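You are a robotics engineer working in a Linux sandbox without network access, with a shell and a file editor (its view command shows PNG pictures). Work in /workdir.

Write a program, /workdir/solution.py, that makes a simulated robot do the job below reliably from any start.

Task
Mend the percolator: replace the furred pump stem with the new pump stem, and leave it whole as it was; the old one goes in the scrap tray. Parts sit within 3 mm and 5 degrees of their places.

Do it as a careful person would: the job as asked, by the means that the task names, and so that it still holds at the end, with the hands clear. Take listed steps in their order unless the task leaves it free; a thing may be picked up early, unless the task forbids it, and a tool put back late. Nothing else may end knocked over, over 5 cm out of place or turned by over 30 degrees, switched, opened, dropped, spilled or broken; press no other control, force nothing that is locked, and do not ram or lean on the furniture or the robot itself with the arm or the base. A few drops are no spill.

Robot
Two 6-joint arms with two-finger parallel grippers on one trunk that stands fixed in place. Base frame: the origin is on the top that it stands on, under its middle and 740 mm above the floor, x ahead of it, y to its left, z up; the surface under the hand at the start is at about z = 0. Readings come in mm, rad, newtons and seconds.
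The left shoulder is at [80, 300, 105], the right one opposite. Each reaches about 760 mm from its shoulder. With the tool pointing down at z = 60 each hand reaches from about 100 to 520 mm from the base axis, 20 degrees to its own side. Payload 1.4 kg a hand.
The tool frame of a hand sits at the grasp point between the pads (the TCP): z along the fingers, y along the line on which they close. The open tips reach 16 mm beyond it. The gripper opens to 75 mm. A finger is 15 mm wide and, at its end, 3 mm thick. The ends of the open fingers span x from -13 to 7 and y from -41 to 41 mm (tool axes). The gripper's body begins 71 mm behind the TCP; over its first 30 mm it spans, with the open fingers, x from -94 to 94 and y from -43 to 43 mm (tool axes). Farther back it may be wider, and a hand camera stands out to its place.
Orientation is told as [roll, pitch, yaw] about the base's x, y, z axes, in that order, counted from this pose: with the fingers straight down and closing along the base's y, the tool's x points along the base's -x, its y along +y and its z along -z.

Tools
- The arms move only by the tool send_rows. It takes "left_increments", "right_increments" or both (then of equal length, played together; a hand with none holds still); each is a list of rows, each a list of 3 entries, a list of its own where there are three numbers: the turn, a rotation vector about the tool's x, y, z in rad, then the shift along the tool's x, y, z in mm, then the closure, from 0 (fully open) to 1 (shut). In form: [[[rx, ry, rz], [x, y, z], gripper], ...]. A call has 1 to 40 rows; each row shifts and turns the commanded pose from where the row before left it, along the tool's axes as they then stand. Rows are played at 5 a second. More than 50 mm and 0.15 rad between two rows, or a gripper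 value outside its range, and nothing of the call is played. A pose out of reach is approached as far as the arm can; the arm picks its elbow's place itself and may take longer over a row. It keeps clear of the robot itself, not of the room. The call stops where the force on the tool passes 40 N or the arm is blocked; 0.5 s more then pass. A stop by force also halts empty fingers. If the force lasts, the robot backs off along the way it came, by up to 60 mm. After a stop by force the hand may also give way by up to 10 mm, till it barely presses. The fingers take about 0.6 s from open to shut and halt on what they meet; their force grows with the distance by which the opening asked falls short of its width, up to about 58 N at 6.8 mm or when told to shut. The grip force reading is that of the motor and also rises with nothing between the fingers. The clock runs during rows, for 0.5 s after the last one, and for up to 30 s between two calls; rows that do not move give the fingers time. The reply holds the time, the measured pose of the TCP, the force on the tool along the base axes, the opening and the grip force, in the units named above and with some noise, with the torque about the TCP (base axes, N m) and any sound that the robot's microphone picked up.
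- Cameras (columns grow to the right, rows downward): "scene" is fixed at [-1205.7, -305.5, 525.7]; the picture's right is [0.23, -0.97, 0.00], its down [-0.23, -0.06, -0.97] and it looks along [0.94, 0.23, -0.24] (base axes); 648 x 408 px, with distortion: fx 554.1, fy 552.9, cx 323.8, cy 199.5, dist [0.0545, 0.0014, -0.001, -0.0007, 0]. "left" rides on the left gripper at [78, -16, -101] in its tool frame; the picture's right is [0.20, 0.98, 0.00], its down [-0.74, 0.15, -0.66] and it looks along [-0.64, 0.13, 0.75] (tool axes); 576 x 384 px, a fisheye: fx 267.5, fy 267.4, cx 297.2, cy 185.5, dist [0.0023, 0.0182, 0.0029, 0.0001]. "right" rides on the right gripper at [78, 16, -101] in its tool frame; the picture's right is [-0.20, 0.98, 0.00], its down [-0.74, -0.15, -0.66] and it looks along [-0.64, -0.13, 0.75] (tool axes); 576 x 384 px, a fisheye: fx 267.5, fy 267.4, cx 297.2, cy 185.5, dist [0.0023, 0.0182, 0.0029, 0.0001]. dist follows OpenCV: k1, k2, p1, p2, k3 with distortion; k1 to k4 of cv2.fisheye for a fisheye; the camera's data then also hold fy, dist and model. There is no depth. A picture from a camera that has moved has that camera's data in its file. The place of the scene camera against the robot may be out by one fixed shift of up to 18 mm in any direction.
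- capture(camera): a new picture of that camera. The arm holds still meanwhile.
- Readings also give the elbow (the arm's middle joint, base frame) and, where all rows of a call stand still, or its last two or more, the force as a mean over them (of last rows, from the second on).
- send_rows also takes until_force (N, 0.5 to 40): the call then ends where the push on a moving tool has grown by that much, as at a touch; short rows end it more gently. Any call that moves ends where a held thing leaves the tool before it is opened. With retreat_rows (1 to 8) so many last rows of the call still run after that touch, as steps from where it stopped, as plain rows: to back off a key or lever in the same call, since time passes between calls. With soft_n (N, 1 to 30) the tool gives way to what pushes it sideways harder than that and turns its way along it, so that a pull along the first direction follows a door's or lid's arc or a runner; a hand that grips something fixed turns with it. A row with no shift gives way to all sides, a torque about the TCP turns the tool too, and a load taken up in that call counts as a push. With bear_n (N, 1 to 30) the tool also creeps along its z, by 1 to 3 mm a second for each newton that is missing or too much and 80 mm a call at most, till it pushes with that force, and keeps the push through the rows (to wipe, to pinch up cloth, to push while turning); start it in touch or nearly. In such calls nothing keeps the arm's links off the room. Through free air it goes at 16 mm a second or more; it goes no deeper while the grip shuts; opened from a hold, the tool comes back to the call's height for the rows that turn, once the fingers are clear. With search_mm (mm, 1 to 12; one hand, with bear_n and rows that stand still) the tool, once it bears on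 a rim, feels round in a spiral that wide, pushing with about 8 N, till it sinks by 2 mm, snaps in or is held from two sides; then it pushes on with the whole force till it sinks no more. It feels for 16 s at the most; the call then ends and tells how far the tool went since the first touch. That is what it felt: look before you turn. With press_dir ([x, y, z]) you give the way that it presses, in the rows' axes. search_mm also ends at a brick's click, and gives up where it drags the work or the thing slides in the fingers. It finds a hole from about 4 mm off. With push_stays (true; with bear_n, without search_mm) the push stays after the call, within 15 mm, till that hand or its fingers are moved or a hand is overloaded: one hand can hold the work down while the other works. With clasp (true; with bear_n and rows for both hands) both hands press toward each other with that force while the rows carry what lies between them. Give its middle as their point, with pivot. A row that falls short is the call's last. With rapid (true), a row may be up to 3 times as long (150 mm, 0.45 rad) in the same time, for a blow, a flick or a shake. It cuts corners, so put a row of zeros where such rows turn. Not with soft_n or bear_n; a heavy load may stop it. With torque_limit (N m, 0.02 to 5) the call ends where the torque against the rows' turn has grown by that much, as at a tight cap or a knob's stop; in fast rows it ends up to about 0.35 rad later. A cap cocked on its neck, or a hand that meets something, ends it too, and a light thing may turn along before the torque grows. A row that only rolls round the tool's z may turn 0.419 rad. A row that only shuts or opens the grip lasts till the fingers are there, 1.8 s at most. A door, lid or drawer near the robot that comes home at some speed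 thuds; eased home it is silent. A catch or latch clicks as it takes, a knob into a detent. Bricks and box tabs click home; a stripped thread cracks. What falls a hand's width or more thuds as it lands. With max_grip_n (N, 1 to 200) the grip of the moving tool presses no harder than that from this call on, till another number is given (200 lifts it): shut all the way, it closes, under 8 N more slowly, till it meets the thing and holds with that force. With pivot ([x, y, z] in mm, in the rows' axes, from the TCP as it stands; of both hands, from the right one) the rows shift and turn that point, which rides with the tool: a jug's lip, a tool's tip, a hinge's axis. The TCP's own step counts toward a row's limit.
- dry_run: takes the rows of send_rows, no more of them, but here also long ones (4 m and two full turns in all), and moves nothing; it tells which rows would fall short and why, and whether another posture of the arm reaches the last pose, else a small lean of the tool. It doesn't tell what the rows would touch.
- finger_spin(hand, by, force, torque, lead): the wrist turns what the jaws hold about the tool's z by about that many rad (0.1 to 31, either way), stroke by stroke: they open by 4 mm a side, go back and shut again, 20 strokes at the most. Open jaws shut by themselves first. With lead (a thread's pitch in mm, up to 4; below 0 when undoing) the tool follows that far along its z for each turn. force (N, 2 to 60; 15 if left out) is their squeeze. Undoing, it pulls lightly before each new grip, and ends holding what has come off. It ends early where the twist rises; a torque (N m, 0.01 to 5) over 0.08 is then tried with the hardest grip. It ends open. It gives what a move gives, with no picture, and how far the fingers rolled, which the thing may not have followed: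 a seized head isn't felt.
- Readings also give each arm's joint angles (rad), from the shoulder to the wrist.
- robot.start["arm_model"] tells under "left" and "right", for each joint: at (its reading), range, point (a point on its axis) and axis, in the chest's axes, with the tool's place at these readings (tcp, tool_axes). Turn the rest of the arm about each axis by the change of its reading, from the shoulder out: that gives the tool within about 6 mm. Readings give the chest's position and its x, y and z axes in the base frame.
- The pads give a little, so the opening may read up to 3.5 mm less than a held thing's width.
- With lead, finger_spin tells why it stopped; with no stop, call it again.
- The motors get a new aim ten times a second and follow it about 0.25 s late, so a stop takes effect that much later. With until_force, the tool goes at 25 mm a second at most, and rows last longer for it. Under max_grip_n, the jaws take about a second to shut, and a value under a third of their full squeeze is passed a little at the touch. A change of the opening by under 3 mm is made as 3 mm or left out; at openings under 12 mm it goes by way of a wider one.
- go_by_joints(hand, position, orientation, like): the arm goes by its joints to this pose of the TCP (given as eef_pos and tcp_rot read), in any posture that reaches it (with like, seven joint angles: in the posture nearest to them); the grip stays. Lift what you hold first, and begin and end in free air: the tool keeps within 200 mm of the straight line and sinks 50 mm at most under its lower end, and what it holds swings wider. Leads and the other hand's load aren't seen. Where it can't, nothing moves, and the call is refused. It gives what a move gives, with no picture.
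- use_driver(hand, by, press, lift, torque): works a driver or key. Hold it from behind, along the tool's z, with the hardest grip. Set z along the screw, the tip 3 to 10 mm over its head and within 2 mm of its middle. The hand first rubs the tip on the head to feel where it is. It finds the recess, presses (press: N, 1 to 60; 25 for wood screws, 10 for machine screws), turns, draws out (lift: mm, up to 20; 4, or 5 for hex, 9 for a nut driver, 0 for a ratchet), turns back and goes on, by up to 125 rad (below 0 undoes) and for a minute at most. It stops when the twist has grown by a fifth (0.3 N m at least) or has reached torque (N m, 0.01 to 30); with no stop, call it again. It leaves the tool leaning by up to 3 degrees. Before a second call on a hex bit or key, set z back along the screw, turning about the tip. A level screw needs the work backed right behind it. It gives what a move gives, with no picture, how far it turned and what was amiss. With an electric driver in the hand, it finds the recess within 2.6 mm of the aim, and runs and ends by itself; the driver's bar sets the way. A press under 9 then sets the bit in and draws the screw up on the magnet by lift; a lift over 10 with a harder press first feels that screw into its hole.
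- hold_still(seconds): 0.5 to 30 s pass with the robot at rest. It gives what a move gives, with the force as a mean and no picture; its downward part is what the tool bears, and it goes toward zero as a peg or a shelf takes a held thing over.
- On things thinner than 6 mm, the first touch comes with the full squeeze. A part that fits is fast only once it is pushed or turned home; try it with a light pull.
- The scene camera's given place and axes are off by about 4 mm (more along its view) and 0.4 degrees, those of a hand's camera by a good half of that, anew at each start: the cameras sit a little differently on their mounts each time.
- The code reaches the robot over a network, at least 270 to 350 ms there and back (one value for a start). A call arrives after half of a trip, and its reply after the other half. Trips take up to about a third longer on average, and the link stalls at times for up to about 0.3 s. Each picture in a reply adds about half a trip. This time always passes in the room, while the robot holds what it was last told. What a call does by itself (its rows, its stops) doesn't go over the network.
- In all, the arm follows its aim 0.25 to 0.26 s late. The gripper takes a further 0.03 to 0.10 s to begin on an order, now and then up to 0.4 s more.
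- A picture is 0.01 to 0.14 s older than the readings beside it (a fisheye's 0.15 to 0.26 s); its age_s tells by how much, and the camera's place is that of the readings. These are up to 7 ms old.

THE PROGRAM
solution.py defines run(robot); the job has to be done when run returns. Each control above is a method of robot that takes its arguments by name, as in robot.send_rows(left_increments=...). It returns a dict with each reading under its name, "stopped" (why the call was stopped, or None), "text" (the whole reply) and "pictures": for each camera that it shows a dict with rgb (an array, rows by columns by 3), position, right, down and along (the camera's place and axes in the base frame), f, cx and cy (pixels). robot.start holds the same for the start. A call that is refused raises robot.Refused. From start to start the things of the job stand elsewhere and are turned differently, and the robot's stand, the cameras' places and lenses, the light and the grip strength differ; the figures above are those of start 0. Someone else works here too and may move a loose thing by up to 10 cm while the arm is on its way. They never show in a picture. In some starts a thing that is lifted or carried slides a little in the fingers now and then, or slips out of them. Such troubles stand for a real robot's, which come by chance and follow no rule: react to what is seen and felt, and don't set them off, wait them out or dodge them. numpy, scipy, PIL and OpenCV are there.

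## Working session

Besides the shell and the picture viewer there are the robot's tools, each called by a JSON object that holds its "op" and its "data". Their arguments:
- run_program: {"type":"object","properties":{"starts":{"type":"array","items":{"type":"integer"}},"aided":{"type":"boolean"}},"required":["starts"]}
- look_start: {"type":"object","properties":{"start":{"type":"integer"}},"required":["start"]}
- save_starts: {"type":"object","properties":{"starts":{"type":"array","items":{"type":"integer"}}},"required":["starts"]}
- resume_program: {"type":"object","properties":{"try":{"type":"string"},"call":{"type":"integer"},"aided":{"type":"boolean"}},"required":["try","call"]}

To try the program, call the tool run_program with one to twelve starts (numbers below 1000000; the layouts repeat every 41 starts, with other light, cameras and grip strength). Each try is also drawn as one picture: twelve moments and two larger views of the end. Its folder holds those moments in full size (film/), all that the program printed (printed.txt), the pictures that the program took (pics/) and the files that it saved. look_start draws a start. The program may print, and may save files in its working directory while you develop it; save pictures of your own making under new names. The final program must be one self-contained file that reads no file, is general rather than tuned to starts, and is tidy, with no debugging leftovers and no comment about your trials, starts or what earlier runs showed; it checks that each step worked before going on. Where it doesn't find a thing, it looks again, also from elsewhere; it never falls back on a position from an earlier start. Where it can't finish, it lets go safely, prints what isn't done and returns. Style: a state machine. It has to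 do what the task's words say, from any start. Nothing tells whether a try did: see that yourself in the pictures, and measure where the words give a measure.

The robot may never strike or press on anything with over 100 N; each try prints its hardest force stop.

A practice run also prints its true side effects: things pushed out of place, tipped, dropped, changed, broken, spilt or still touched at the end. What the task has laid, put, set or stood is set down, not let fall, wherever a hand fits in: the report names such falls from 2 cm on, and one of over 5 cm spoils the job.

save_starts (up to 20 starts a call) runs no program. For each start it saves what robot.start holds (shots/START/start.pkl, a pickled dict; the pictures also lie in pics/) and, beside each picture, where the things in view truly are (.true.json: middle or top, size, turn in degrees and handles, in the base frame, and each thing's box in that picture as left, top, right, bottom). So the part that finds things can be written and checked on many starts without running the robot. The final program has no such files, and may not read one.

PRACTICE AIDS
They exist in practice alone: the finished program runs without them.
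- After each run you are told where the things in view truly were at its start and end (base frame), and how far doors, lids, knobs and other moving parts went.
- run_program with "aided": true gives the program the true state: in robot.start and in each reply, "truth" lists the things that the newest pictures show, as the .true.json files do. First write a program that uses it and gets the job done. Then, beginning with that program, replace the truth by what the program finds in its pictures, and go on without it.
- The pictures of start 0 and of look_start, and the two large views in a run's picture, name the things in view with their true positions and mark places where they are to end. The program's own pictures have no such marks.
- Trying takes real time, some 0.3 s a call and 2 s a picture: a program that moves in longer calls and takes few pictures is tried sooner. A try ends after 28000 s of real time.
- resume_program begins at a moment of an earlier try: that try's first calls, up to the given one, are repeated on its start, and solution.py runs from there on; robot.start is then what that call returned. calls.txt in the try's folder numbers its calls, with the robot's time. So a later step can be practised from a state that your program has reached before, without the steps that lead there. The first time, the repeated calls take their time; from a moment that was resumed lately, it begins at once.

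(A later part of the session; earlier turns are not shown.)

```bash
cd /workdir && ls && wc -l src/*.py && cat conf.json
```

```text
__pycache__
build.py
calset.pkl
cam.py
conf.json
core.py
dev.py
devjob.py
dims.py
e1.py
ed.py
exp1.py
exp2.py
exp3.py
exp4.py
exp5.py
exp6.py
exp7.py
fit.py
good_023.py
harness.py
kin.py
lg.sh
mont.py
pics
reg.pkl
runs
sfm.py
shots
show.py
solution.py
springcalls.py
src
start0
stub.sh
t_15.py
t_bas.py
t_bias.py
t_body.py
t_cal.py
t_cal2.py
t_cal3.py
t_cal4.py
t_cal5.py
t_cal6.py
t_check.py
t_dims.py
t_dims2.py
t_fr.py
t_handle.py
t_ik.py
t_map.py
t_off.py
t_plan.py
t_prep.py
t_probe.py
t_reg.py
t_reg2.py
t_scale.py
t_scale2.py
t_search.py
t_touch.py
tab.py
tips.py
train.py
v
vf.py
view.py
zoom.py
   36 src/00_head.py
  153 src/10_geometry.py
  192 src/20_pictures.py
  167 src/25_shapes.py
   21 src/26_parts.py
  147 src/30_arm.py
  123 src/40_room.py
  158 src/45_search.py
  158 src/50_bench.py
  164 src/55_plan.py
  471 src/60_job.py
 1790 total
{"stop":-1}
```

```bash
cd /workdir && cat src/00_head.py src/10_geometry.py src/20_pictures.py
```

```text
"""Replaces the pump stem of a percolator."""

import itertools
from functools import cached_property

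import cv2
import numpy as np
from scipy import ndimage
from scipy.sparse import coo_matrix
from scipy.sparse.csgraph import connected_components
from scipy.spatial import cKDTree
from scipy.spatial.transform import Rotation

# The gripper in the tool frame (mm); a finger's y counts from its pad.
FINGERTIP_CORNERS = np.array([[5.7, -39.5, 16.0], [5.7, 39.5, 16.0]])
FINGER_SOLIDS = [
    [(6, 0, 16), (6, 3, 16), (-4, 0, 16), (-4, 2, 16), (7, 0, 0), (7, 6, 0), (-13, 0, 0), (-13, 3, 0)],
    [(7, 0, 0), (7, 6, 0), (-13, 0, 0), (11, 0, -52), (11, 25, -52), (-62, 0, -58), (11, 25, -70), (11, 0, -70)],
]
PALM_SOLID = [(x, y, z) for x in (-45, 34) for y in (-46, 46) for z in (-71, -100)]
# Balls (x, y, z, radius) that cover a finger, and the rest of the hand.
FINGER_BALLS = np.array([(1, 2, 11, 5), (-3, 3, 0, 9), (-8, 5, -15, 13), (-2, 10, -33, 13), (-24, 6, -33, 13),
                         (-1, 12, -55, 15), (-28, 10, -55, 15), (-54, 6, -58, 15), (-80, 4, -67, 13)], float)
HAND_BALLS = np.array([(x, y, -88, 22) for x in (-26, 16) for y in (-28, 28)]
                      + [(0, 0, z, 34) for z in (-118, -150, -186)] + [(55, 0, -120, 16), (86, 0, -110, 28)], float)
# The pole between the arms, as (radius, height) corners, and the plate under each arm.
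POLE = [(50, 0), (50, 45), (38, 50), (38, 100), (22, 110), (22, 600)]
BASE_PLATE = (70.0, 200.0, 15.0)

UP = np.array([0.0, 0.0, 1.0])
FINGERS_DOWN = np.diag([-1.0, 1.0, -1.0])

SURVEY_VIEWS = [  # degrees inward, radius, height, pitch, swing, roll
    (0, 270, 230, 25, 0, 0), (-40, 220, 210, 15, 0, 0), (-10, 200, 205, 15, 0, -25), (20, 260, 260, 35, -25, 20),
    (30, 200, 205, 15, 0, 0), (45, 270, 235, 25, 25, -25), (55, 200, 280, 40, 0, 0), (60, 190, 205, 15, 0, 25),
    (85, 180, 205, 15, 0, 0), (35, 280, 225, 22, 0, 0)]
def unit(v):
    v = np.asarray(v, float)
    return v / np.maximum(np.linalg.norm(v, axis=-1, keepdims=True), 1e-12)


def length(v):
    return float(np.linalg.norm(v))


def at_height(point, z):
    return np.array([point[0], point[1], z], float)


def heading(angle):
    return np.array([np.cos(angle), np.sin(angle), 0.0])


def bearing(v):
    return float(np.arctan2(v[1], v[0]))


def wrap(angle):
    return (angle + np.pi) % (2 * np.pi) - np.pi


def turn(rotvec):
    """Rotation matrices of rotation vectors."""
    rotvec = np.asarray(rotvec, float)
    return Rotation.from_rotvec(rotvec.reshape(-1, 3)).as_matrix().reshape(rotvec.shape + (3,))


def turn_of(matrix):
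    return Rotation.from_matrix(matrix).as_rotvec()


def turn_between(a, b):
    """The least rotation that takes direction a to direction b."""
    axis = np.cross(a, b)
    return turn(unit(axis) * np.arctan2(length(axis), np.dot(a, b)))


def lean_of(axis):
    """Degrees between an axis and the vertical."""
    return float(np.degrees(np.arccos(np.clip(axis[2], -1, 1))))


def orthonormal(matrix):
    u, _, vt = np.linalg.svd(np.asarray(matrix, float))
    return u @ vt


def pointing(yaw, pitch, roll=0.0):
    """Tool axes with the fingers raised by pitch degrees from straight down towards yaw (rad)."""
    return (turn([0, 0, yaw]) @ turn([0, -np.radians(pitch), 0]) @ FINGERS_DOWN
            @ turn([0, 0, np.radians(roll)]))


class Pose:
    """A place p and axes R."""

    def __init__(self, p, R):
        self.p, self.R = np.array(p, float), np.array(R, float)

    def __mul__(self, other):
        return Pose(self.p + self.R @ other.p, self.R @ other.R)

    def inverse(self):
        return Pose(-self.R.T @ self.p, self.R.T)

    def to_world(self, points):
        return np.asarray(points, float) @ self.R.T + self.p

    def to_local(self, points):
        return (np.asarray(points, float) - self.p) @ self.R

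    def shifted(self, shift):
        return Pose(self.p + shift, self.R)

    def towards(self, other, share):
        return Pose(self.p + share * (other.p - self.p),
                    self.R @ turn(share * turn_of(self.R.T @ other.R)))

    def angle_to(self, other):
        return length(turn_of(self.R.T @ other.R))


class Chain:
    """Kinematics of one arm, and how its true joint angles differ from the motors' readings."""

    JOINTS = [0, 1, 3, 4, 5, 6]
    SAG = np.radians([0, 0.05, 0.09, 0.4, 0.65, 0])  # rad for each N m of the links' weight

    def __init__(self, model, chest):
        self.zero = np.array(model["at"])[self.JOINTS]
        self.limits = np.array(model["range"])[self.JOINTS]
        self.points = chest.to_world(np.array(model["point"])[self.JOINTS])
        self.axes = unit(np.array(model["axis"])[self.JOINTS]) @ chest.R.T
        self.tool = chest * Pose(model["tcp"], orthonormal(np.transpose(model["tool_axes"])))
        self.base = at_height(self.points[0], 0)
        self.offsets, self.shift = np.zeros(6), np.zeros(3)

    def frames(self, q):
        """Tool place and axes, and the joints' points and axes, for each row of joint angles."""
        q = np.atleast_2d(q)
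        turns = turn((q - self.zero)[:, :, None] * self.axes)
        R, shift = np.tile(np.eye(3), (len(q), 1, 1)), np.zeros((len(q), 3))
        points, axes = np.empty((2, len(q), 6, 3))
        for j in range(6):
            points[:, j], axes[:, j] = R @ self.points[j] + shift, R @ self.axes[j]
            R = R @ turns[:, j]
            shift = points[:, j] - R @ self.points[j]
        return R @ self.tool.p + shift, R @ self.tool.R, points, axes

    def pose(self, q):
        p, R, _, _ = self.frames(q)
        return Pose(p[0], R[0])

    def slack(self, q):
        """True less read joint angles."""
        tcp, _, points, axes = self.frames(q)
        weights = [(1, 1.2, (points[:, 1] + points[:, 2]) / 2), (2, 0.9, (points[:, 2] + points[:, 3]) / 2),
                   (3, 0.7, points[:, 3]), (5, 0.7, (points[:, 5] + tcp) / 2)]
        torque = np.zeros((len(tcp), 6))
        for last, mass, centre in weights:
            moments = np.cross(centre[:, None] - points, [0, 0, -0.0098 * mass])
            torque[:, :last + 1] += np.sum(moments * axes, axis=2)[:, :last + 1]
        return self.offsets + self.SAG * torque

    def true_pose(self, read_pose, q):
        """Where the tool truly is at these readings."""
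        return (read_pose * self.pose(q).inverse() * self.pose(q + self.slack(q)[0])).shifted(self.shift)

    def solve(self, poses):
        """Read joint angles that truly give these poses, and their least distance to a joint's end."""
        p, R = np.array([t.p for t in poses]) - self.shift, np.array([t.R for t in poses])
        q = np.tile([0, 0.4, 1.3, 1.0, 1.57, 0.0], (len(p), 1))
        q[:, 0] = self.zero[0] + self.axes[0, 2] * (
            np.arctan2(p[:, 1] - self.base[1], p[:, 0] - self.base[0]) - bearing(self.tool.p - self.base))
        for _ in range(30):
            tcp, axes_now, points, axes = self.frames(q)
            error = np.hstack([(p - tcp) / 200, turn_of(R @ axes_now.transpose(0, 2, 1))])
            if np.abs(error).max() < 1e-5:
                break
            jacobian = np.concatenate([np.cross(axes, tcp[:, None] - points) / 200, axes], axis=2)
            step = np.linalg.solve(jacobian @ jacobian.transpose(0, 2, 1) + 1e-3 * np.eye(6),
                                   jacobian @ error[:, :, None])[:, :, 0]
            step /= np.maximum(1, np.abs(step).max(axis=1, keepdims=True) / 0.5)
            q = np.clip(q + step, self.limits[:, 0] - 0.2, self.limits[:, 1] + 0.2)
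        read = q - self.slack(q - self.offsets)
        both = np.stack([q, read])
        room = np.minimum(both - self.limits[:, 0], self.limits[:, 1] - both).min(axis=(0, 2))
        room = np.minimum(room, (read[:, 2] - 0.45) / 2)
        return read, np.where(np.abs(error).max(axis=1) < 2e-3, room, -1.0)
class Picture:
    """A hand camera's picture with the camera's pose."""

    def __init__(self, data):
        self.rgb = np.asarray(data["rgb"], np.uint8)
        self.focus = np.array([data["f"], data["fy"]], float)
        self.centre = np.array([data["cx"], data["cy"]], float)
        self.dist = np.array(data["dist"], float)
        self.read_pose = Pose(data["position"], orthonormal(
            np.transpose([data["right"], data["down"], data["along"]])))
        self.camera = self.read_pose
        self.tool = None
        self.arm = None
        self.q = None
        self.usable = None

    def bend(self, angle):
        a2, k = angle * angle, self.dist
        return 1 + a2 * (k[0] + a2 * (k[1] + a2 * (k[2] + a2 * k[3])))

    def project_local(self, points):
        across = np.hypot(points[..., 0], points[..., 1]) + 1e-9
        angle = np.minimum(np.arctan2(across, points[..., 2]), 1.6)
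        return points[..., :2] * (angle * self.bend(angle) / across)[..., None] * self.focus + self.centre

    def project(self, points):
        return self.project_local(self.camera.to_local(points))

    def local_rays(self, pixels):
        flat = (np.asarray(pixels, float) - self.centre) / self.focus
        bent = np.linalg.norm(flat, axis=-1) + 1e-12
        angle = bent
        for _ in range(8):
            angle = bent / self.bend(angle)
        return np.concatenate([flat * (np.sin(angle) / bent)[..., None], np.cos(angle)[..., None]], axis=-1)

    def rays(self, pixels):
        return self.local_rays(pixels) @ self.camera.R.T

    def mask_own_hand(self, width):
        """Marks the pixels that show the room, not the fingers or the dark corners."""
        rows, cols = self.rgb.shape[:2]
        mask = np.zeros((rows, cols), np.uint8)
        cv2.circle(mask, tuple(int(c) for c in self.centre), int(1.1 * self.focus[0]), 1, -1)
        mask[:2], mask[-2:], mask[:, :2], mask[:, -2:] = 0, 0, 0, 0
        hand = np.zeros_like(mask)
        solids = [np.array(solid, float) * [1, side, 1] + [0, side * width / 2, 0]
                  for solid in FINGER_SOLIDS for side in (-1, 1)] + [np.array(PALM_SOLID, float)]
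        for solid in solids:
            between = (solid[:, None] + solid[None]).reshape(-1, 3) / 2
            outline = cv2.convexHull(np.round(self.project(self.tool.to_world(between))).astype(np.int32))
            cv2.fillConvexPoly(hand, outline, 1)
        self.usable = (mask & (1 - cv2.dilate(hand, np.ones((5, 5), np.uint8)))).astype(np.float32)

    @cached_property
    def tones(self):
        """Smoothed colours on a scale that doesn't depend on the exposure."""
        rgb = self.rgb.astype(np.float32) + 4
        level = np.percentile(rgb[self.usable > 0].mean(axis=1), 50)
        return cv2.GaussianBlur(100 * np.sqrt(rgb / level), (0, 0), 0.7).astype(np.float32)

    @cached_property
    def slopes(self):
        """Products of the colour gradients (xx, xy, yy) and the mask."""
        gx = cv2.Sobel(self.tones, cv2.CV_32F, 1, 0, scale=1 / 8)
        gy = cv2.Sobel(self.tones, cv2.CV_32F, 0, 1, scale=1 / 8)
        return np.dstack([(gx * gx).sum(2), (gx * gy).sum(2), (gy * gy).sum(2), self.usable])

    @cached_property
    def hues(self):
        """Logarithms of red and of blue over green."""
        logs = np.log(cv2.GaussianBlur(self.rgb.astype(np.float32) + 6, (0, 0), 1.0))
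        return np.dstack([logs[..., 0] - logs[..., 1], logs[..., 2] - logs[..., 1]])


def sample(image, pixels):
    """Bilinear values of an image at pixels; zero outside it."""
    flat = pixels.reshape(-1, 2)
    grid = np.zeros((-(-len(flat) // 1024) * 1024, 2), np.float32)
    grid[:len(flat)] = flat
    values = cv2.remap(image, grid.reshape(-1, 1024, 2), None, cv2.INTER_LINEAR)
    return values.reshape(len(grid), -1)[:len(flat)].reshape(pixels.shape[:-1] + image.shape[2:])


def robust_fit(residuals, x, prior, spread, scale, rounds):
    """Gauss-Newton with Cauchy weights on the rows of residuals(x) and a normal prior on x."""
    x, spread = np.array(x, float), np.asarray(spread, float)
    for _ in range(rounds):
        now = residuals(x)
        weights = 1 / np.sqrt(1 + np.sum(now * now, axis=1, keepdims=True) / scale ** 2) / scale
        steps = np.diag(np.minimum(spread, 1.0) * 1e-3)
        jacobian = np.stack([((residuals(x + step) - now) * weights).ravel() * s / step.sum()
                             for step, s in zip(steps, spread)], axis=1)
        normal = jacobian.T @ jacobian + np.eye(len(x))
        x -= spread * np.linalg.solve(normal, jacobian.T @ (now * weights).ravel() + (x - prior) / spread)
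    return x


def find_fingertips(pictures):
    """Pixels of the two open fingertips, from pictures that differ in all but the hand."""
    first = pictures[0]
    light = np.percentile([p.rgb.max(axis=2) / np.median(p.rgb.max(axis=2)) for p in pictures], 60, axis=0)
    tips = []
    for corner in FINGERTIP_CORNERS:
        left, top = np.round(first.project(first.tool.to_world(corner))).astype(int) - 20
        patch = cv2.resize(light[top:top + 45, left:left + 41], None, fx=6, fy=6, interpolation=cv2.INTER_CUBIC)
        dark = patch < (np.percentile(patch, 4) + np.percentile(patch, 60)) / 2
        _, labels, stats, _ = cv2.connectedComponentsWithStats(dark.astype(np.uint8))
        rows, cols = np.nonzero(labels == 1 + np.argmax(stats[1:, cv2.CC_STAT_AREA]))
        tip = np.array([cols[rows < rows.min() + 9].mean(), rows.min()])
        tips.append((tip + 0.5) / 6 - 0.5 + [left, top])
    return np.array(tips)


def track_features(pictures):
    """Picture numbers, track numbers and camera rays of features that several pictures share."""
    sift, matcher = cv2.SIFT_create(1500, contrastThreshold=0.02, enable_precise_upscale=True), cv2.BFMatcher()
    rays, marks = [], []
    for picture in pictures:
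        grey = cv2.normalize(cv2.cvtColor(picture.rgb, cv2.COLOR_RGB2GRAY), None, 0, 255, cv2.NORM_MINMAX)
        points, described = sift.detectAndCompute(
            grey, cv2.erode(picture.usable.astype(np.uint8), np.ones((13, 13), np.uint8)))
        rays.append(picture.local_rays(np.array([k.pt for k in points]).reshape(-1, 2)))
        marks.append(described)
    first = np.cumsum([0] + [len(r) for r in rays])
    links = [np.zeros((0, 2), int)]
    for i, j in itertools.combinations(range(len(pictures)), 2):
        if min(len(rays[i]), len(rays[j])) < 20 or pictures[i].camera.R[:, 2] @ pictures[j].camera.R[:, 2] < 0.6:
            continue
        pairs = np.array([(a.queryIdx, a.trainIdx) for a, b in matcher.knnMatch(marks[i], marks[j], k=2)
                          if a.distance < 0.72 * b.distance], int).reshape(-1, 2)
        a, b = rays[i][pairs[:, 0]], rays[j][pairs[:, 1]]
        if len(pairs) < 15:
            continue
        _, good = cv2.findEssentialMat(a[:, :2] / a[:, 2:], b[:, :2] / b[:, 2:], np.eye(3), cv2.RANSAC, 0.999, 0.003)
        if good is not None and good.sum() >= 12:
            links.append(pairs[good.ravel() > 0] + [first[i], first[j]])
    links = np.concatenate(links)
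    _, track = connected_components(coo_matrix((np.ones(len(links)), links.T), shape=(first[-1],) * 2), directed=False)
    view = np.repeat(np.arange(len(pictures)), np.diff(first))
    seen = np.zeros((track.max() + 1, len(pictures)), int)
    np.add.at(seen, (track, view), 1)
    keep = ((seen.sum(axis=1) >= 2) & (seen.max(axis=1) == 1))[track]
    return view[keep], np.unique(track[keep], return_inverse=True)[1], np.concatenate(rays)[keep]


def triangulate(origins, rays, track):
    across = np.eye(3) - rays[:, :, None] * rays[:, None]
    member = coo_matrix((np.ones(len(track)), (track, np.arange(len(track))))).tocsr()
    matrices = (member @ across.reshape(-1, 9)).reshape(-1, 3, 3) + 1e-9 * np.eye(3)
    return np.linalg.solve(matrices, (member @ (across @ origins[:, :, None])[:, :, 0])[:, :, None])[:, :, 0]


def calibrate(chain, read_mount, pictures, features):
    """Sets the chain's joint offsets from the pictures' features.

    Returns the camera's true mount and the features' median error in pixels.
    """
    view, track, rays = features
    if len(view) < 100:
        return read_mount, np.inf
    tips = find_fingertips(pictures)
    q = np.array([p.q for p in pictures])
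    chain.offsets = np.zeros(6)
    sagged = q + chain.slack(q)
    residue = [p.read_pose * read_mount.inverse() * chain.pose(p.q).inverse() for p in pictures]
    residue_p, residue_R = np.array([r.p for r in residue]), np.array([r.R for r in residue])

    def mount_of(x):
        return Pose(read_mount.p + x[9:12], turn(x[6:9]) @ read_mount.R)

    def residuals(x):
        mount = mount_of(x)
        p, R, _, _ = chain.frames(sagged + x[:6])
        places = (residue_R @ (p + R @ mount.p)[:, :, None])[:, :, 0] + residue_p
        world_rays = ((residue_R @ R @ mount.R)[view] @ rays[:, :, None])[:, :, 0]
        sight = unit(triangulate(places[view], world_rays, track)[track] - places[view])
        return np.cross(sight, world_rays) * pictures[0].focus[0]

    def tip_residuals(m):
        return pictures[0].project_local(mount_of(np.r_[np.zeros(6), m]).to_local(FINGERTIP_CORNERS)) - tips

    mount_error = robust_fit(tip_residuals, np.zeros(6), 0, [0.004] * 3 + [2.0] * 3, 4.0, 3)
    mount_error = robust_fit(tip_residuals, mount_error, 0, [0.004] * 3 + [2.0] * 3, 0.7, 4)
    offsets = np.zeros(6)
    spread = np.radians([0.3, 0.5, 0.5, 3, 3, 3]) * np.sqrt(200 / len(view))
    for scale in (6.0, 2.0, 0.8):
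        offsets = robust_fit(lambda o: residuals(np.r_[o, mount_error]), offsets, 0, spread, scale, 5)
    x = np.r_[offsets, mount_error]
    chain.offsets = x[:6]
    chain.shift = chain.tool.p - chain.pose(chain.zero + chain.offsets).p
    return mount_of(x), float(np.median(np.linalg.norm(residuals(x), axis=1)))
```

```bash
cd /workdir && cat src/25_shapes.py src/26_parts.py src/30_arm.py
```

```text
class Shape:
    """A turned part: its outline of (radius, height) corners, and which of its edges show in pictures."""

    def __init__(self, outline, rings, sides=()):
        self.outline = np.array(outline, float)
        self.rings, self.sides = np.array(rings, float), np.array(sides, float).reshape(-1, 4)
        self.radius, self.height = self.outline.max(axis=0)

    def edges(self, eye):
        """Points and directions of the edges, as seen from eye (all in the part's frame)."""
        points, directions = [], []
        for r, z in self.rings:
            angles = np.linspace(0, 2 * np.pi, int(14 + 1.3 * r), endpoint=False) + bearing(eye)
            points.append(np.stack([r * np.cos(angles), r * np.sin(angles), np.full(len(angles), z)], axis=1))
            directions.append(np.stack([-np.sin(angles), np.cos(angles), 0 * angles], axis=1))
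        for r0, z0, r1, z1 in self.sides:
            r, z = np.linspace((r0, z0), (r1, z1), int(min(z1 - z0, 70) / 3) + 2).T
            slope = (r1 - r0) / (z1 - z0)
            cosine = (r0 + slope * (eye[2] - z0)) / max(np.hypot(eye[0], eye[1]), 1e-6)
            for side in (-1, 1) if abs(cosine) < 1 else ():
                out = heading(bearing(eye) + side * np.arccos(cosine))
                points.append(r[:, None] * out + z[:, None] * UP)
                directions.append(np.tile(unit(slope * out + UP), (len(r), 1)))
        return np.concatenate(points), np.concatenate(directions)

    def hides(self, points, eye):
        """Which of the points this shape hides from the eye (all in the part's frame)."""
        way = unit(eye[:2] - points[:, :2])
        hidden = np.abs(way[:, 0] * eye[1] - way[:, 1] * eye[0]) < self.radius
        points = points[hidden]
        sight = eye - points
        (r0, z0), (r1, z1) = self.outline[:-1].T, self.outline[1:].T
        r0, r1, z1 = r0 - 0.15, r1 - 0.15, np.where(np.abs(z1 - z0) < 0.01, z0 - 0.01, z1)
        slope = (r1 - r0) / (z1 - z0)
        r, rise = r0 + slope * (points[:, 2:] - z0), slope * sight[:, 2:]
        a = np.sum(sight[:, :2] ** 2, axis=1, keepdims=True) - rise ** 2
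        b = np.sum(sight[:, :2] * points[:, :2], axis=1, keepdims=True) - rise * r
        c = np.sum(points[:, :2] ** 2, axis=1, keepdims=True) - r ** 2
        square = b * b - a * c
        share = (np.array([-1, 1])[:, None, None] * np.sqrt(np.abs(square)) - b) / a
        along = (points[:, 2:] + share * sight[:, 2:] - z0) / (z1 - z0)
        hit = (square > 0) & (along >= 0) & (along <= 1) & (share < 1)
        hidden[hidden] = np.any(hit & (share * np.linalg.norm(sight, axis=1, keepdims=True) > 1.5), axis=(0, 2))
        return hidden


def upright(place):
    return Pose(place, np.eye(3))


def in_view(points, picture, screens):
    """Which of the points lie in the picture, hidden neither by the hand nor by a (shape, pose) of screens."""
    shown = sample(picture.usable, picture.project(points)) > 0.99
    for screen, place in screens:
        shown[shown] = ~screen.hides(place.to_local(points[shown]), place.to_local(picture.camera.p))
    return shown


def visible_edges(shape, pose, picture, screens):
    """Points and directions, in the part's frame, of the edges in view."""
    points, directions = shape.edges(pose.to_local(picture.camera.p))
    shown = in_view(pose.to_world(points), picture, [(shape, pose), *screens])
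    return points[shown], directions[shown]


def in_picture(picture, points, directions):
    """Pixels of edge points, and the unit normals of the edges there."""
    pixels = picture.project(points)
    along = unit(picture.project(points + 0.5 * directions) - pixels)
    return pixels, along[..., ::-1] * [-1, 1]


def edge_strength(picture, pixels, normals):
    """How much more the colour changes across these edges than along them, and whether they are in view."""
    xx, xy, yy, usable = np.moveaxis(sample(picture.slopes, pixels), -1, 0)
    nx, ny = normals[..., 0], normals[..., 1]
    across = np.maximum(nx * nx * xx + 2 * nx * ny * xy + ny * ny * yy, 0)
    return np.maximum(np.sqrt(across) - np.sqrt(np.maximum(xx + yy - across, 0)), 0), usable > 0.99


def likeness(shape, poses, pictures, screens=(), thin=1):
    """How well the pictures show the shape at each of these poses, which lie close together."""
    places, axes = np.array([t.p for t in poses]), np.array([t.R for t in poses])
    total, count = np.zeros((2, len(poses)))
    for picture in pictures:
        points, directions = visible_edges(shape, poses[len(poses) // 2], picture, screens)
        if len(points):
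            strength, usable = edge_strength(picture, *in_picture(
                picture, places[:, None] + points[::thin] @ axes.transpose(0, 2, 1),
                directions[::thin] @ axes.transpose(0, 2, 1)))
            total += np.sum(usable * strength / (strength + 4), axis=1)
            count += usable.sum(axis=1)
    return total / (count + 10)


def match_edges(shape, pose, picture, screens, reach):
    """Edge points in the part's frame, with the pixels and normals of the picture's edges nearest to them."""
    points, directions = visible_edges(shape, pose, picture, screens)
    pixels, normals = in_picture(picture, pose.to_world(points), directions @ pose.R.T)
    offsets = np.arange(-reach - 0.5, reach + 0.6, 0.5)
    if not len(points):
        return points, pixels, normals, np.zeros(0)
    strength, usable = edge_strength(picture, pixels[:, None] + offsets[:, None] * normals[:, None], normals[:, None])
    inner = strength[:, 1:-1]
    peaks = (inner >= strength[:, :-2]) & (inner > strength[:, 2:]) & usable[:, :-2] & usable[:, 2:]
    worth = peaks * inner / (inner + 4) * np.exp(-0.5 * (offsets[1:-1] / reach) ** 2)
    rows, best = np.arange(len(points)), worth.argmax(axis=1)
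    before, peak, after = (strength[rows, best + i] for i in range(3))
    offset = offsets[best + 1] + 0.25 * (after - before) / np.maximum(2 * peak - before - after, 1e-6)
    weight = np.where(worth[rows, best] > 0, peak / (peak + 4), 0) * (peak > 1.2)
    return points, pixels + np.where(weight > 0, offset, 0)[:, None] * normals, normals, weight


def fit_shape(shape, guess, pictures, screens=(), spread=(5, 5, 3, 0.002, 0.002), reaches=(3, 2, 1.5, 1.5), prior=None):
    """The pose near guess at which the shape's edges fit the pictures, and the share of them that do.

    spread tells how far the place (mm) and the lean (rad) may well be from prior, or else from guess.
    """
    prior = prior or guess

    def pose_of(x):
        return Pose(prior.p + x[:3], turn([x[3], x[4], 0]) @ prior.R)

    def residuals(x):
        pose = pose_of(x)
        return np.concatenate([np.sum((picture.project(pose.to_world(points)) - pixels) * normals, axis=1) * weight
                               for picture, (points, pixels, normals, weight) in zip(pictures, matches)])[:, None]

    x = np.concatenate([guess.p - prior.p, np.cross(prior.R[:, 2], guess.R[:, 2])[:2]])
    for reach in reaches:
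        matches = [match_edges(shape, pose_of(x), picture, screens, reach) for picture in pictures]
        x = robust_fit(residuals, x, 0, spread, 0.25 * reach, 3)
    weights = np.concatenate([match[3] for match in matches])
    fitting = (weights > 0) & (np.abs(residuals(x)[:, 0]) < weights)
    return pose_of(x), float(fitting.sum() / (len(weights) + 5))


def span(reach, step):
    """Values from -reach to reach, with 0 in the middle."""
    count = int(round(reach / step))
    return step * np.arange(-count, count + 1)


def best_fit(shape, poses, pictures, screens, spread, prior, tries=4):
    """Fits the shape from the likeliest few of these poses; returns the best pose and its share of fitting edges."""
    scores = likeness(shape, poses, pictures, screens, thin=2)
    marks = np.array([np.concatenate([pose.p, 40 * pose.R[:, 2]]) for pose in poses])
    fits = []
    for _ in range(tries):
        best = int(np.argmax(scores))
        fits.append(fit_shape(shape, poses[best], pictures, screens, spread, prior=prior))
        scores[np.linalg.norm(marks - marks[best], axis=1) < 2.0] = -1
    return max(fits, key=lambda fit: likeness(shape, [fit[0]], pictures, screens)[0])


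def fit_standing(shape, guess, pictures, screens=(), across=6.0, height=4.0, lean=0.003):
    """Fits a shape that stands within so many mm of guess."""
    poses = [guess.shifted([x, y, z]) for x in span(across, 1.0) for y in span(across, 1.0) for z in span(height, 1.3)]
    return best_fit(shape, poses, pictures, screens, (across, across, max(height / 2, 0.05), lean, lean), guess)


def fit_held(shape, guess, picture, pivot):
    """Fits a shape that may have slid between the fingers and turned about the point pivot."""
    x_axis, y_axis, z_axis = picture.tool.R.T
    turned = [Pose(pivot, turn(y_axis * angle)) * guess.shifted(-pivot) for angle in span(0.21, 0.03)]
    poses = [pose.shifted(x * x_axis + z * z_axis) for pose in turned for x in span(4, 1.0) for z in span(6, 1.0)]
    return best_fit(shape, poses, [picture], (), (4, 4, 4, 0.05, 0.05), guess, tries=6)
POT = Shape(outline=[(0, 0), (57, 0), (52.3, 124), (49.2, 124), (53, 4), (0, 4)], rings=[(52.4, 122.4), (49.2, 124)])
LID = Shape(outline=[(0, 0), (49, 0), (49, 6), (53.7, 6), (53.7, 7), (35, 15), (14, 20), (14.5, 40), (11, 46), (0, 47)],
            rings=[(53.7, 7), (11.1, 45.3)], sides=[(14.3, 22, 14.5, 38)])
SPREADER = Shape(outline=[(0, 0), (43.2, 0), (43.2, 1), (10.2, 6), (10.2, 14.2), (0, 14.2)],
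                 rings=[(43.2, 1), (10.1, 14), (3.9, 14)], sides=[(10.1, 8, 10.1, 13.5)])
BASKET = Shape(outline=[(0, 0), (43.1, 0), (43.1, 38.2), (42.1, 39.2), (40.3, 39.2), (40.3, 2.7), (6.8, 2.7),
                        (6.8, 38.7), (0, 39)],
               rings=[(43.1, 38.4), (40.1, 39), (6.9, 38.7), (3.8, 39), (43.1, 1), (40.1, 2.7)],
               sides=[(6.8, 8, 6.8, 37), (43.1, 4, 43.1, 36)])
STEM = Shape(outline=[(0, 0), (30, 0), (30, 2.5), (18, 9), (3.5, 13), (3.5, 53), (8, 53), (8, 55), (3.5, 55),
                      (3.5, 136.3), (0, 136.3)],
             rings=[(30.1, 2.5), (8, 53.7), (3.2, 136.3)], sides=[(3.5, 15, 3.5, 50), (3.5, 73, 3.5, 134)])
SPRING = Shape(outline=[(0, 0), (6.8, 0), (6.8, 16), (0, 16)], rings=[(6.5, 15.5)], sides=[(7, 1, 7, 15)])

# Middle lines of the pot's handle and spout (mm from its axis towards the handle, height).
HANDLE = np.array([(66, 112), (76, 112), (87, 112), (94, 107), (98, 101), (98, 90), (97, 80), (96, 70), (96, 59),
                   (95, 48), (91, 42), (85, 37), (76, 35), (67, 34)], float)
SPOUT = np.linspace((-58, 65), (-87, 118), 8)
TRAY_SIZE = (200.0, 110.0, 28.0)
TRAY_FLOOR = 4.0
HANDLE_OPENING = 44.0
class Trouble(Exception):
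    """A step didn't come off."""


class Moved(Trouble):
    """A thing isn't where it was last seen."""


class Slipped(Trouble):
    """The held part is gone."""


class Arm:
    """One arm with its camera. Poses are true ones, save those named read."""

    def __init__(self, robot, side):
        self.robot, self.side = robot, side
        start = robot.start
        chest = Pose(start["chest position"], orthonormal(np.transpose(start["chest axes"])))
        self.chain = Chain(start["arm_model"][side], chest)
        self.base = self.chain.base
        self.inward = -np.sign(self.base[1])
        self.take_readings(start)
        self.read_mount = self.read_pose.inverse() * Picture(start["pictures"][side]).read_pose
        self.mount = self.read_mount
        self.command = self.read_pose
        self.lag = np.zeros(3)
        self.aim = self.pose
        self.closure = 0.0
        self.heard = ""
        self.rest = self.posed(-60, 220, 220, 22)

    def take_readings(self, reply):
        def reading(name):
            return np.array(reply[f"{self.side}_{name}"], float)
        self.read_pose = Pose(reading("eef_pos"),
                              Rotation.from_euler("xyz", reading("tcp_rot")).as_matrix() @ FINGERS_DOWN)
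        self.q = reading("joint angles")[Chain.JOINTS]
        self.force = reading("contact_force")
        self.width, self.squeeze = float(reading("width")), float(reading("grip_force"))

    @property
    def pose(self):
        return self.chain.true_pose(self.read_pose, self.q)

    def spot(self, angle, radius, z):
        """A point so many degrees inward from straight ahead of the arm's base."""
        return at_height(self.base + radius * heading(self.inward * np.radians(angle)), z)

    def posed(self, angle, radius, z, pitch, swing=0, roll=0):
        """The pose at that spot; swing and roll are degrees inward."""
        point = self.spot(angle, radius, z)
        return Pose(point, pointing(self.outward(point) + self.inward * np.radians(swing), pitch, self.inward * roll))

    def outward(self, point):
        return bearing(point - self.base)

    def look(self):
        picture = Picture(self.robot.capture(camera=self.side)["pictures"][self.side])
        picture.q, picture.arm = self.q, self
        self.locate(picture)
        picture.mask_own_hand(self.width)
        return picture

    def locate(self, picture):
        picture.tool = self.chain.true_pose(picture.read_pose * self.read_mount.inverse(), picture.q)
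        picture.camera = picture.tool * self.mount

    def commands_for(self, poses):
        p, R, _, _ = self.chain.frames(self.chain.solve(poses)[0])
        return [Pose(place + self.lag, axes) for place, axes in zip(p, R)]

    def rows_for(self, commands):
        steps = [a.inverse() * b for a, b in zip([self.command] + commands, commands)]
        return [[turn_of(step.R).tolist(), step.p.tolist(), self.closure] for step in steps]

    def play(self, commands, **options):
        """Sends one call of rows and keeps track of the commanded pose."""
        reply = self.robot.send_rows(**{f"{self.side}_increments": self.rows_for(commands)}, **options)
        self.take_readings(reply)
        if "on the row's line" in reply["text"]:
            self.command = nearest_along([self.command] + commands, self.read_pose.p)
        elif reply["stopped"] or "out of reach" in reply["text"] or "now the measured" in reply["text"]:
            self.command, self.lag = self.read_pose, np.zeros(3)
        else:
            self.command = commands[-1]
        self.heard += "".join(line for line in reply["text"].splitlines() if line.startswith("heard"))
        if "left the tool" in reply["text"]:
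            self.aim = self.pose
            raise Slipped(f"something slipped from the {self.side} hand")
        return reply

    def move(self, *goals, step=25.0, **options):
        """Goes through the goals on straight lines. Returns the last reply."""
        commands = [self.command]
        for command in self.commands_for(in_steps([self.aim, *goals], step)):
            commands += in_steps([commands[-1], command], 45.0, 0.14)
        for i in range(1, len(commands), 40):
            reply = self.play(commands[i:i + 40], **options)
            if reply["stopped"]:
                break
        self.aim = goals[-1] if self.command is commands[-1] else self.pose
        return reply

    def settle(self, tolerance=0.6):
        """Takes out what the soft joints leave of the way to the aim; for use in free air."""
        for share in (0.9, 0.6, 0.6, 0.6):
            miss = self.aim.p - self.pose.p
            if not tolerance < length(miss) < 12:
                break
            self.lag = self.lag + share * miss
            self.move(self.aim)

    def feel(self, goal, force, step, slack=0.0):
        """Goes to the goal until something bears against the hand. Returns how far it stays from there.

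        The joints' friction can feel like a touch, so a stop farther off than slack has to come twice.
        """
        short = np.inf
        while self.move(goal, step=step, until_force=force)["stopped"]:
            self.aim = Pose(self.pose.p, goal.R)
            before, short = short, length(goal.p - self.pose.p)
            if short < slack or before - short < 1.5:
                return short
        return 0.0

    def grip(self, opening, force=None):
        """Opens to so many mm, or with 0 shuts with that force."""
        self.closure = 1 - opening / 75
        options = {} if force is None else {"max_grip_n": force}
        return self.play([self.command] * (2 if force is None else 4), **options)


def in_steps(poses, step, angle=0.1):
    """The poses after the first, with more between them where they lie far apart."""
    result = []
    for a, b in zip(poses, poses[1:]):
        count = int(max(1, np.ceil(length(b.p - a.p) / step), np.ceil(a.angle_to(b) / angle)))
        result += [a.towards(b, i / count) for i in range(1, count)] + [b]
    return result


def nearest_along(poses, point):
    """The pose on the way through the poses that is nearest to the point."""
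    shares = [np.dot(point - a.p, b.p - a.p) / max(length(b.p - a.p) ** 2, 1e-9) for a, b in zip(poses, poses[1:])]
    return min((a.towards(b, np.clip(share, 0, 1)) for a, b, share in zip(poses, poses[1:], shares)),
               key=lambda pose: length(pose.p - point))
```

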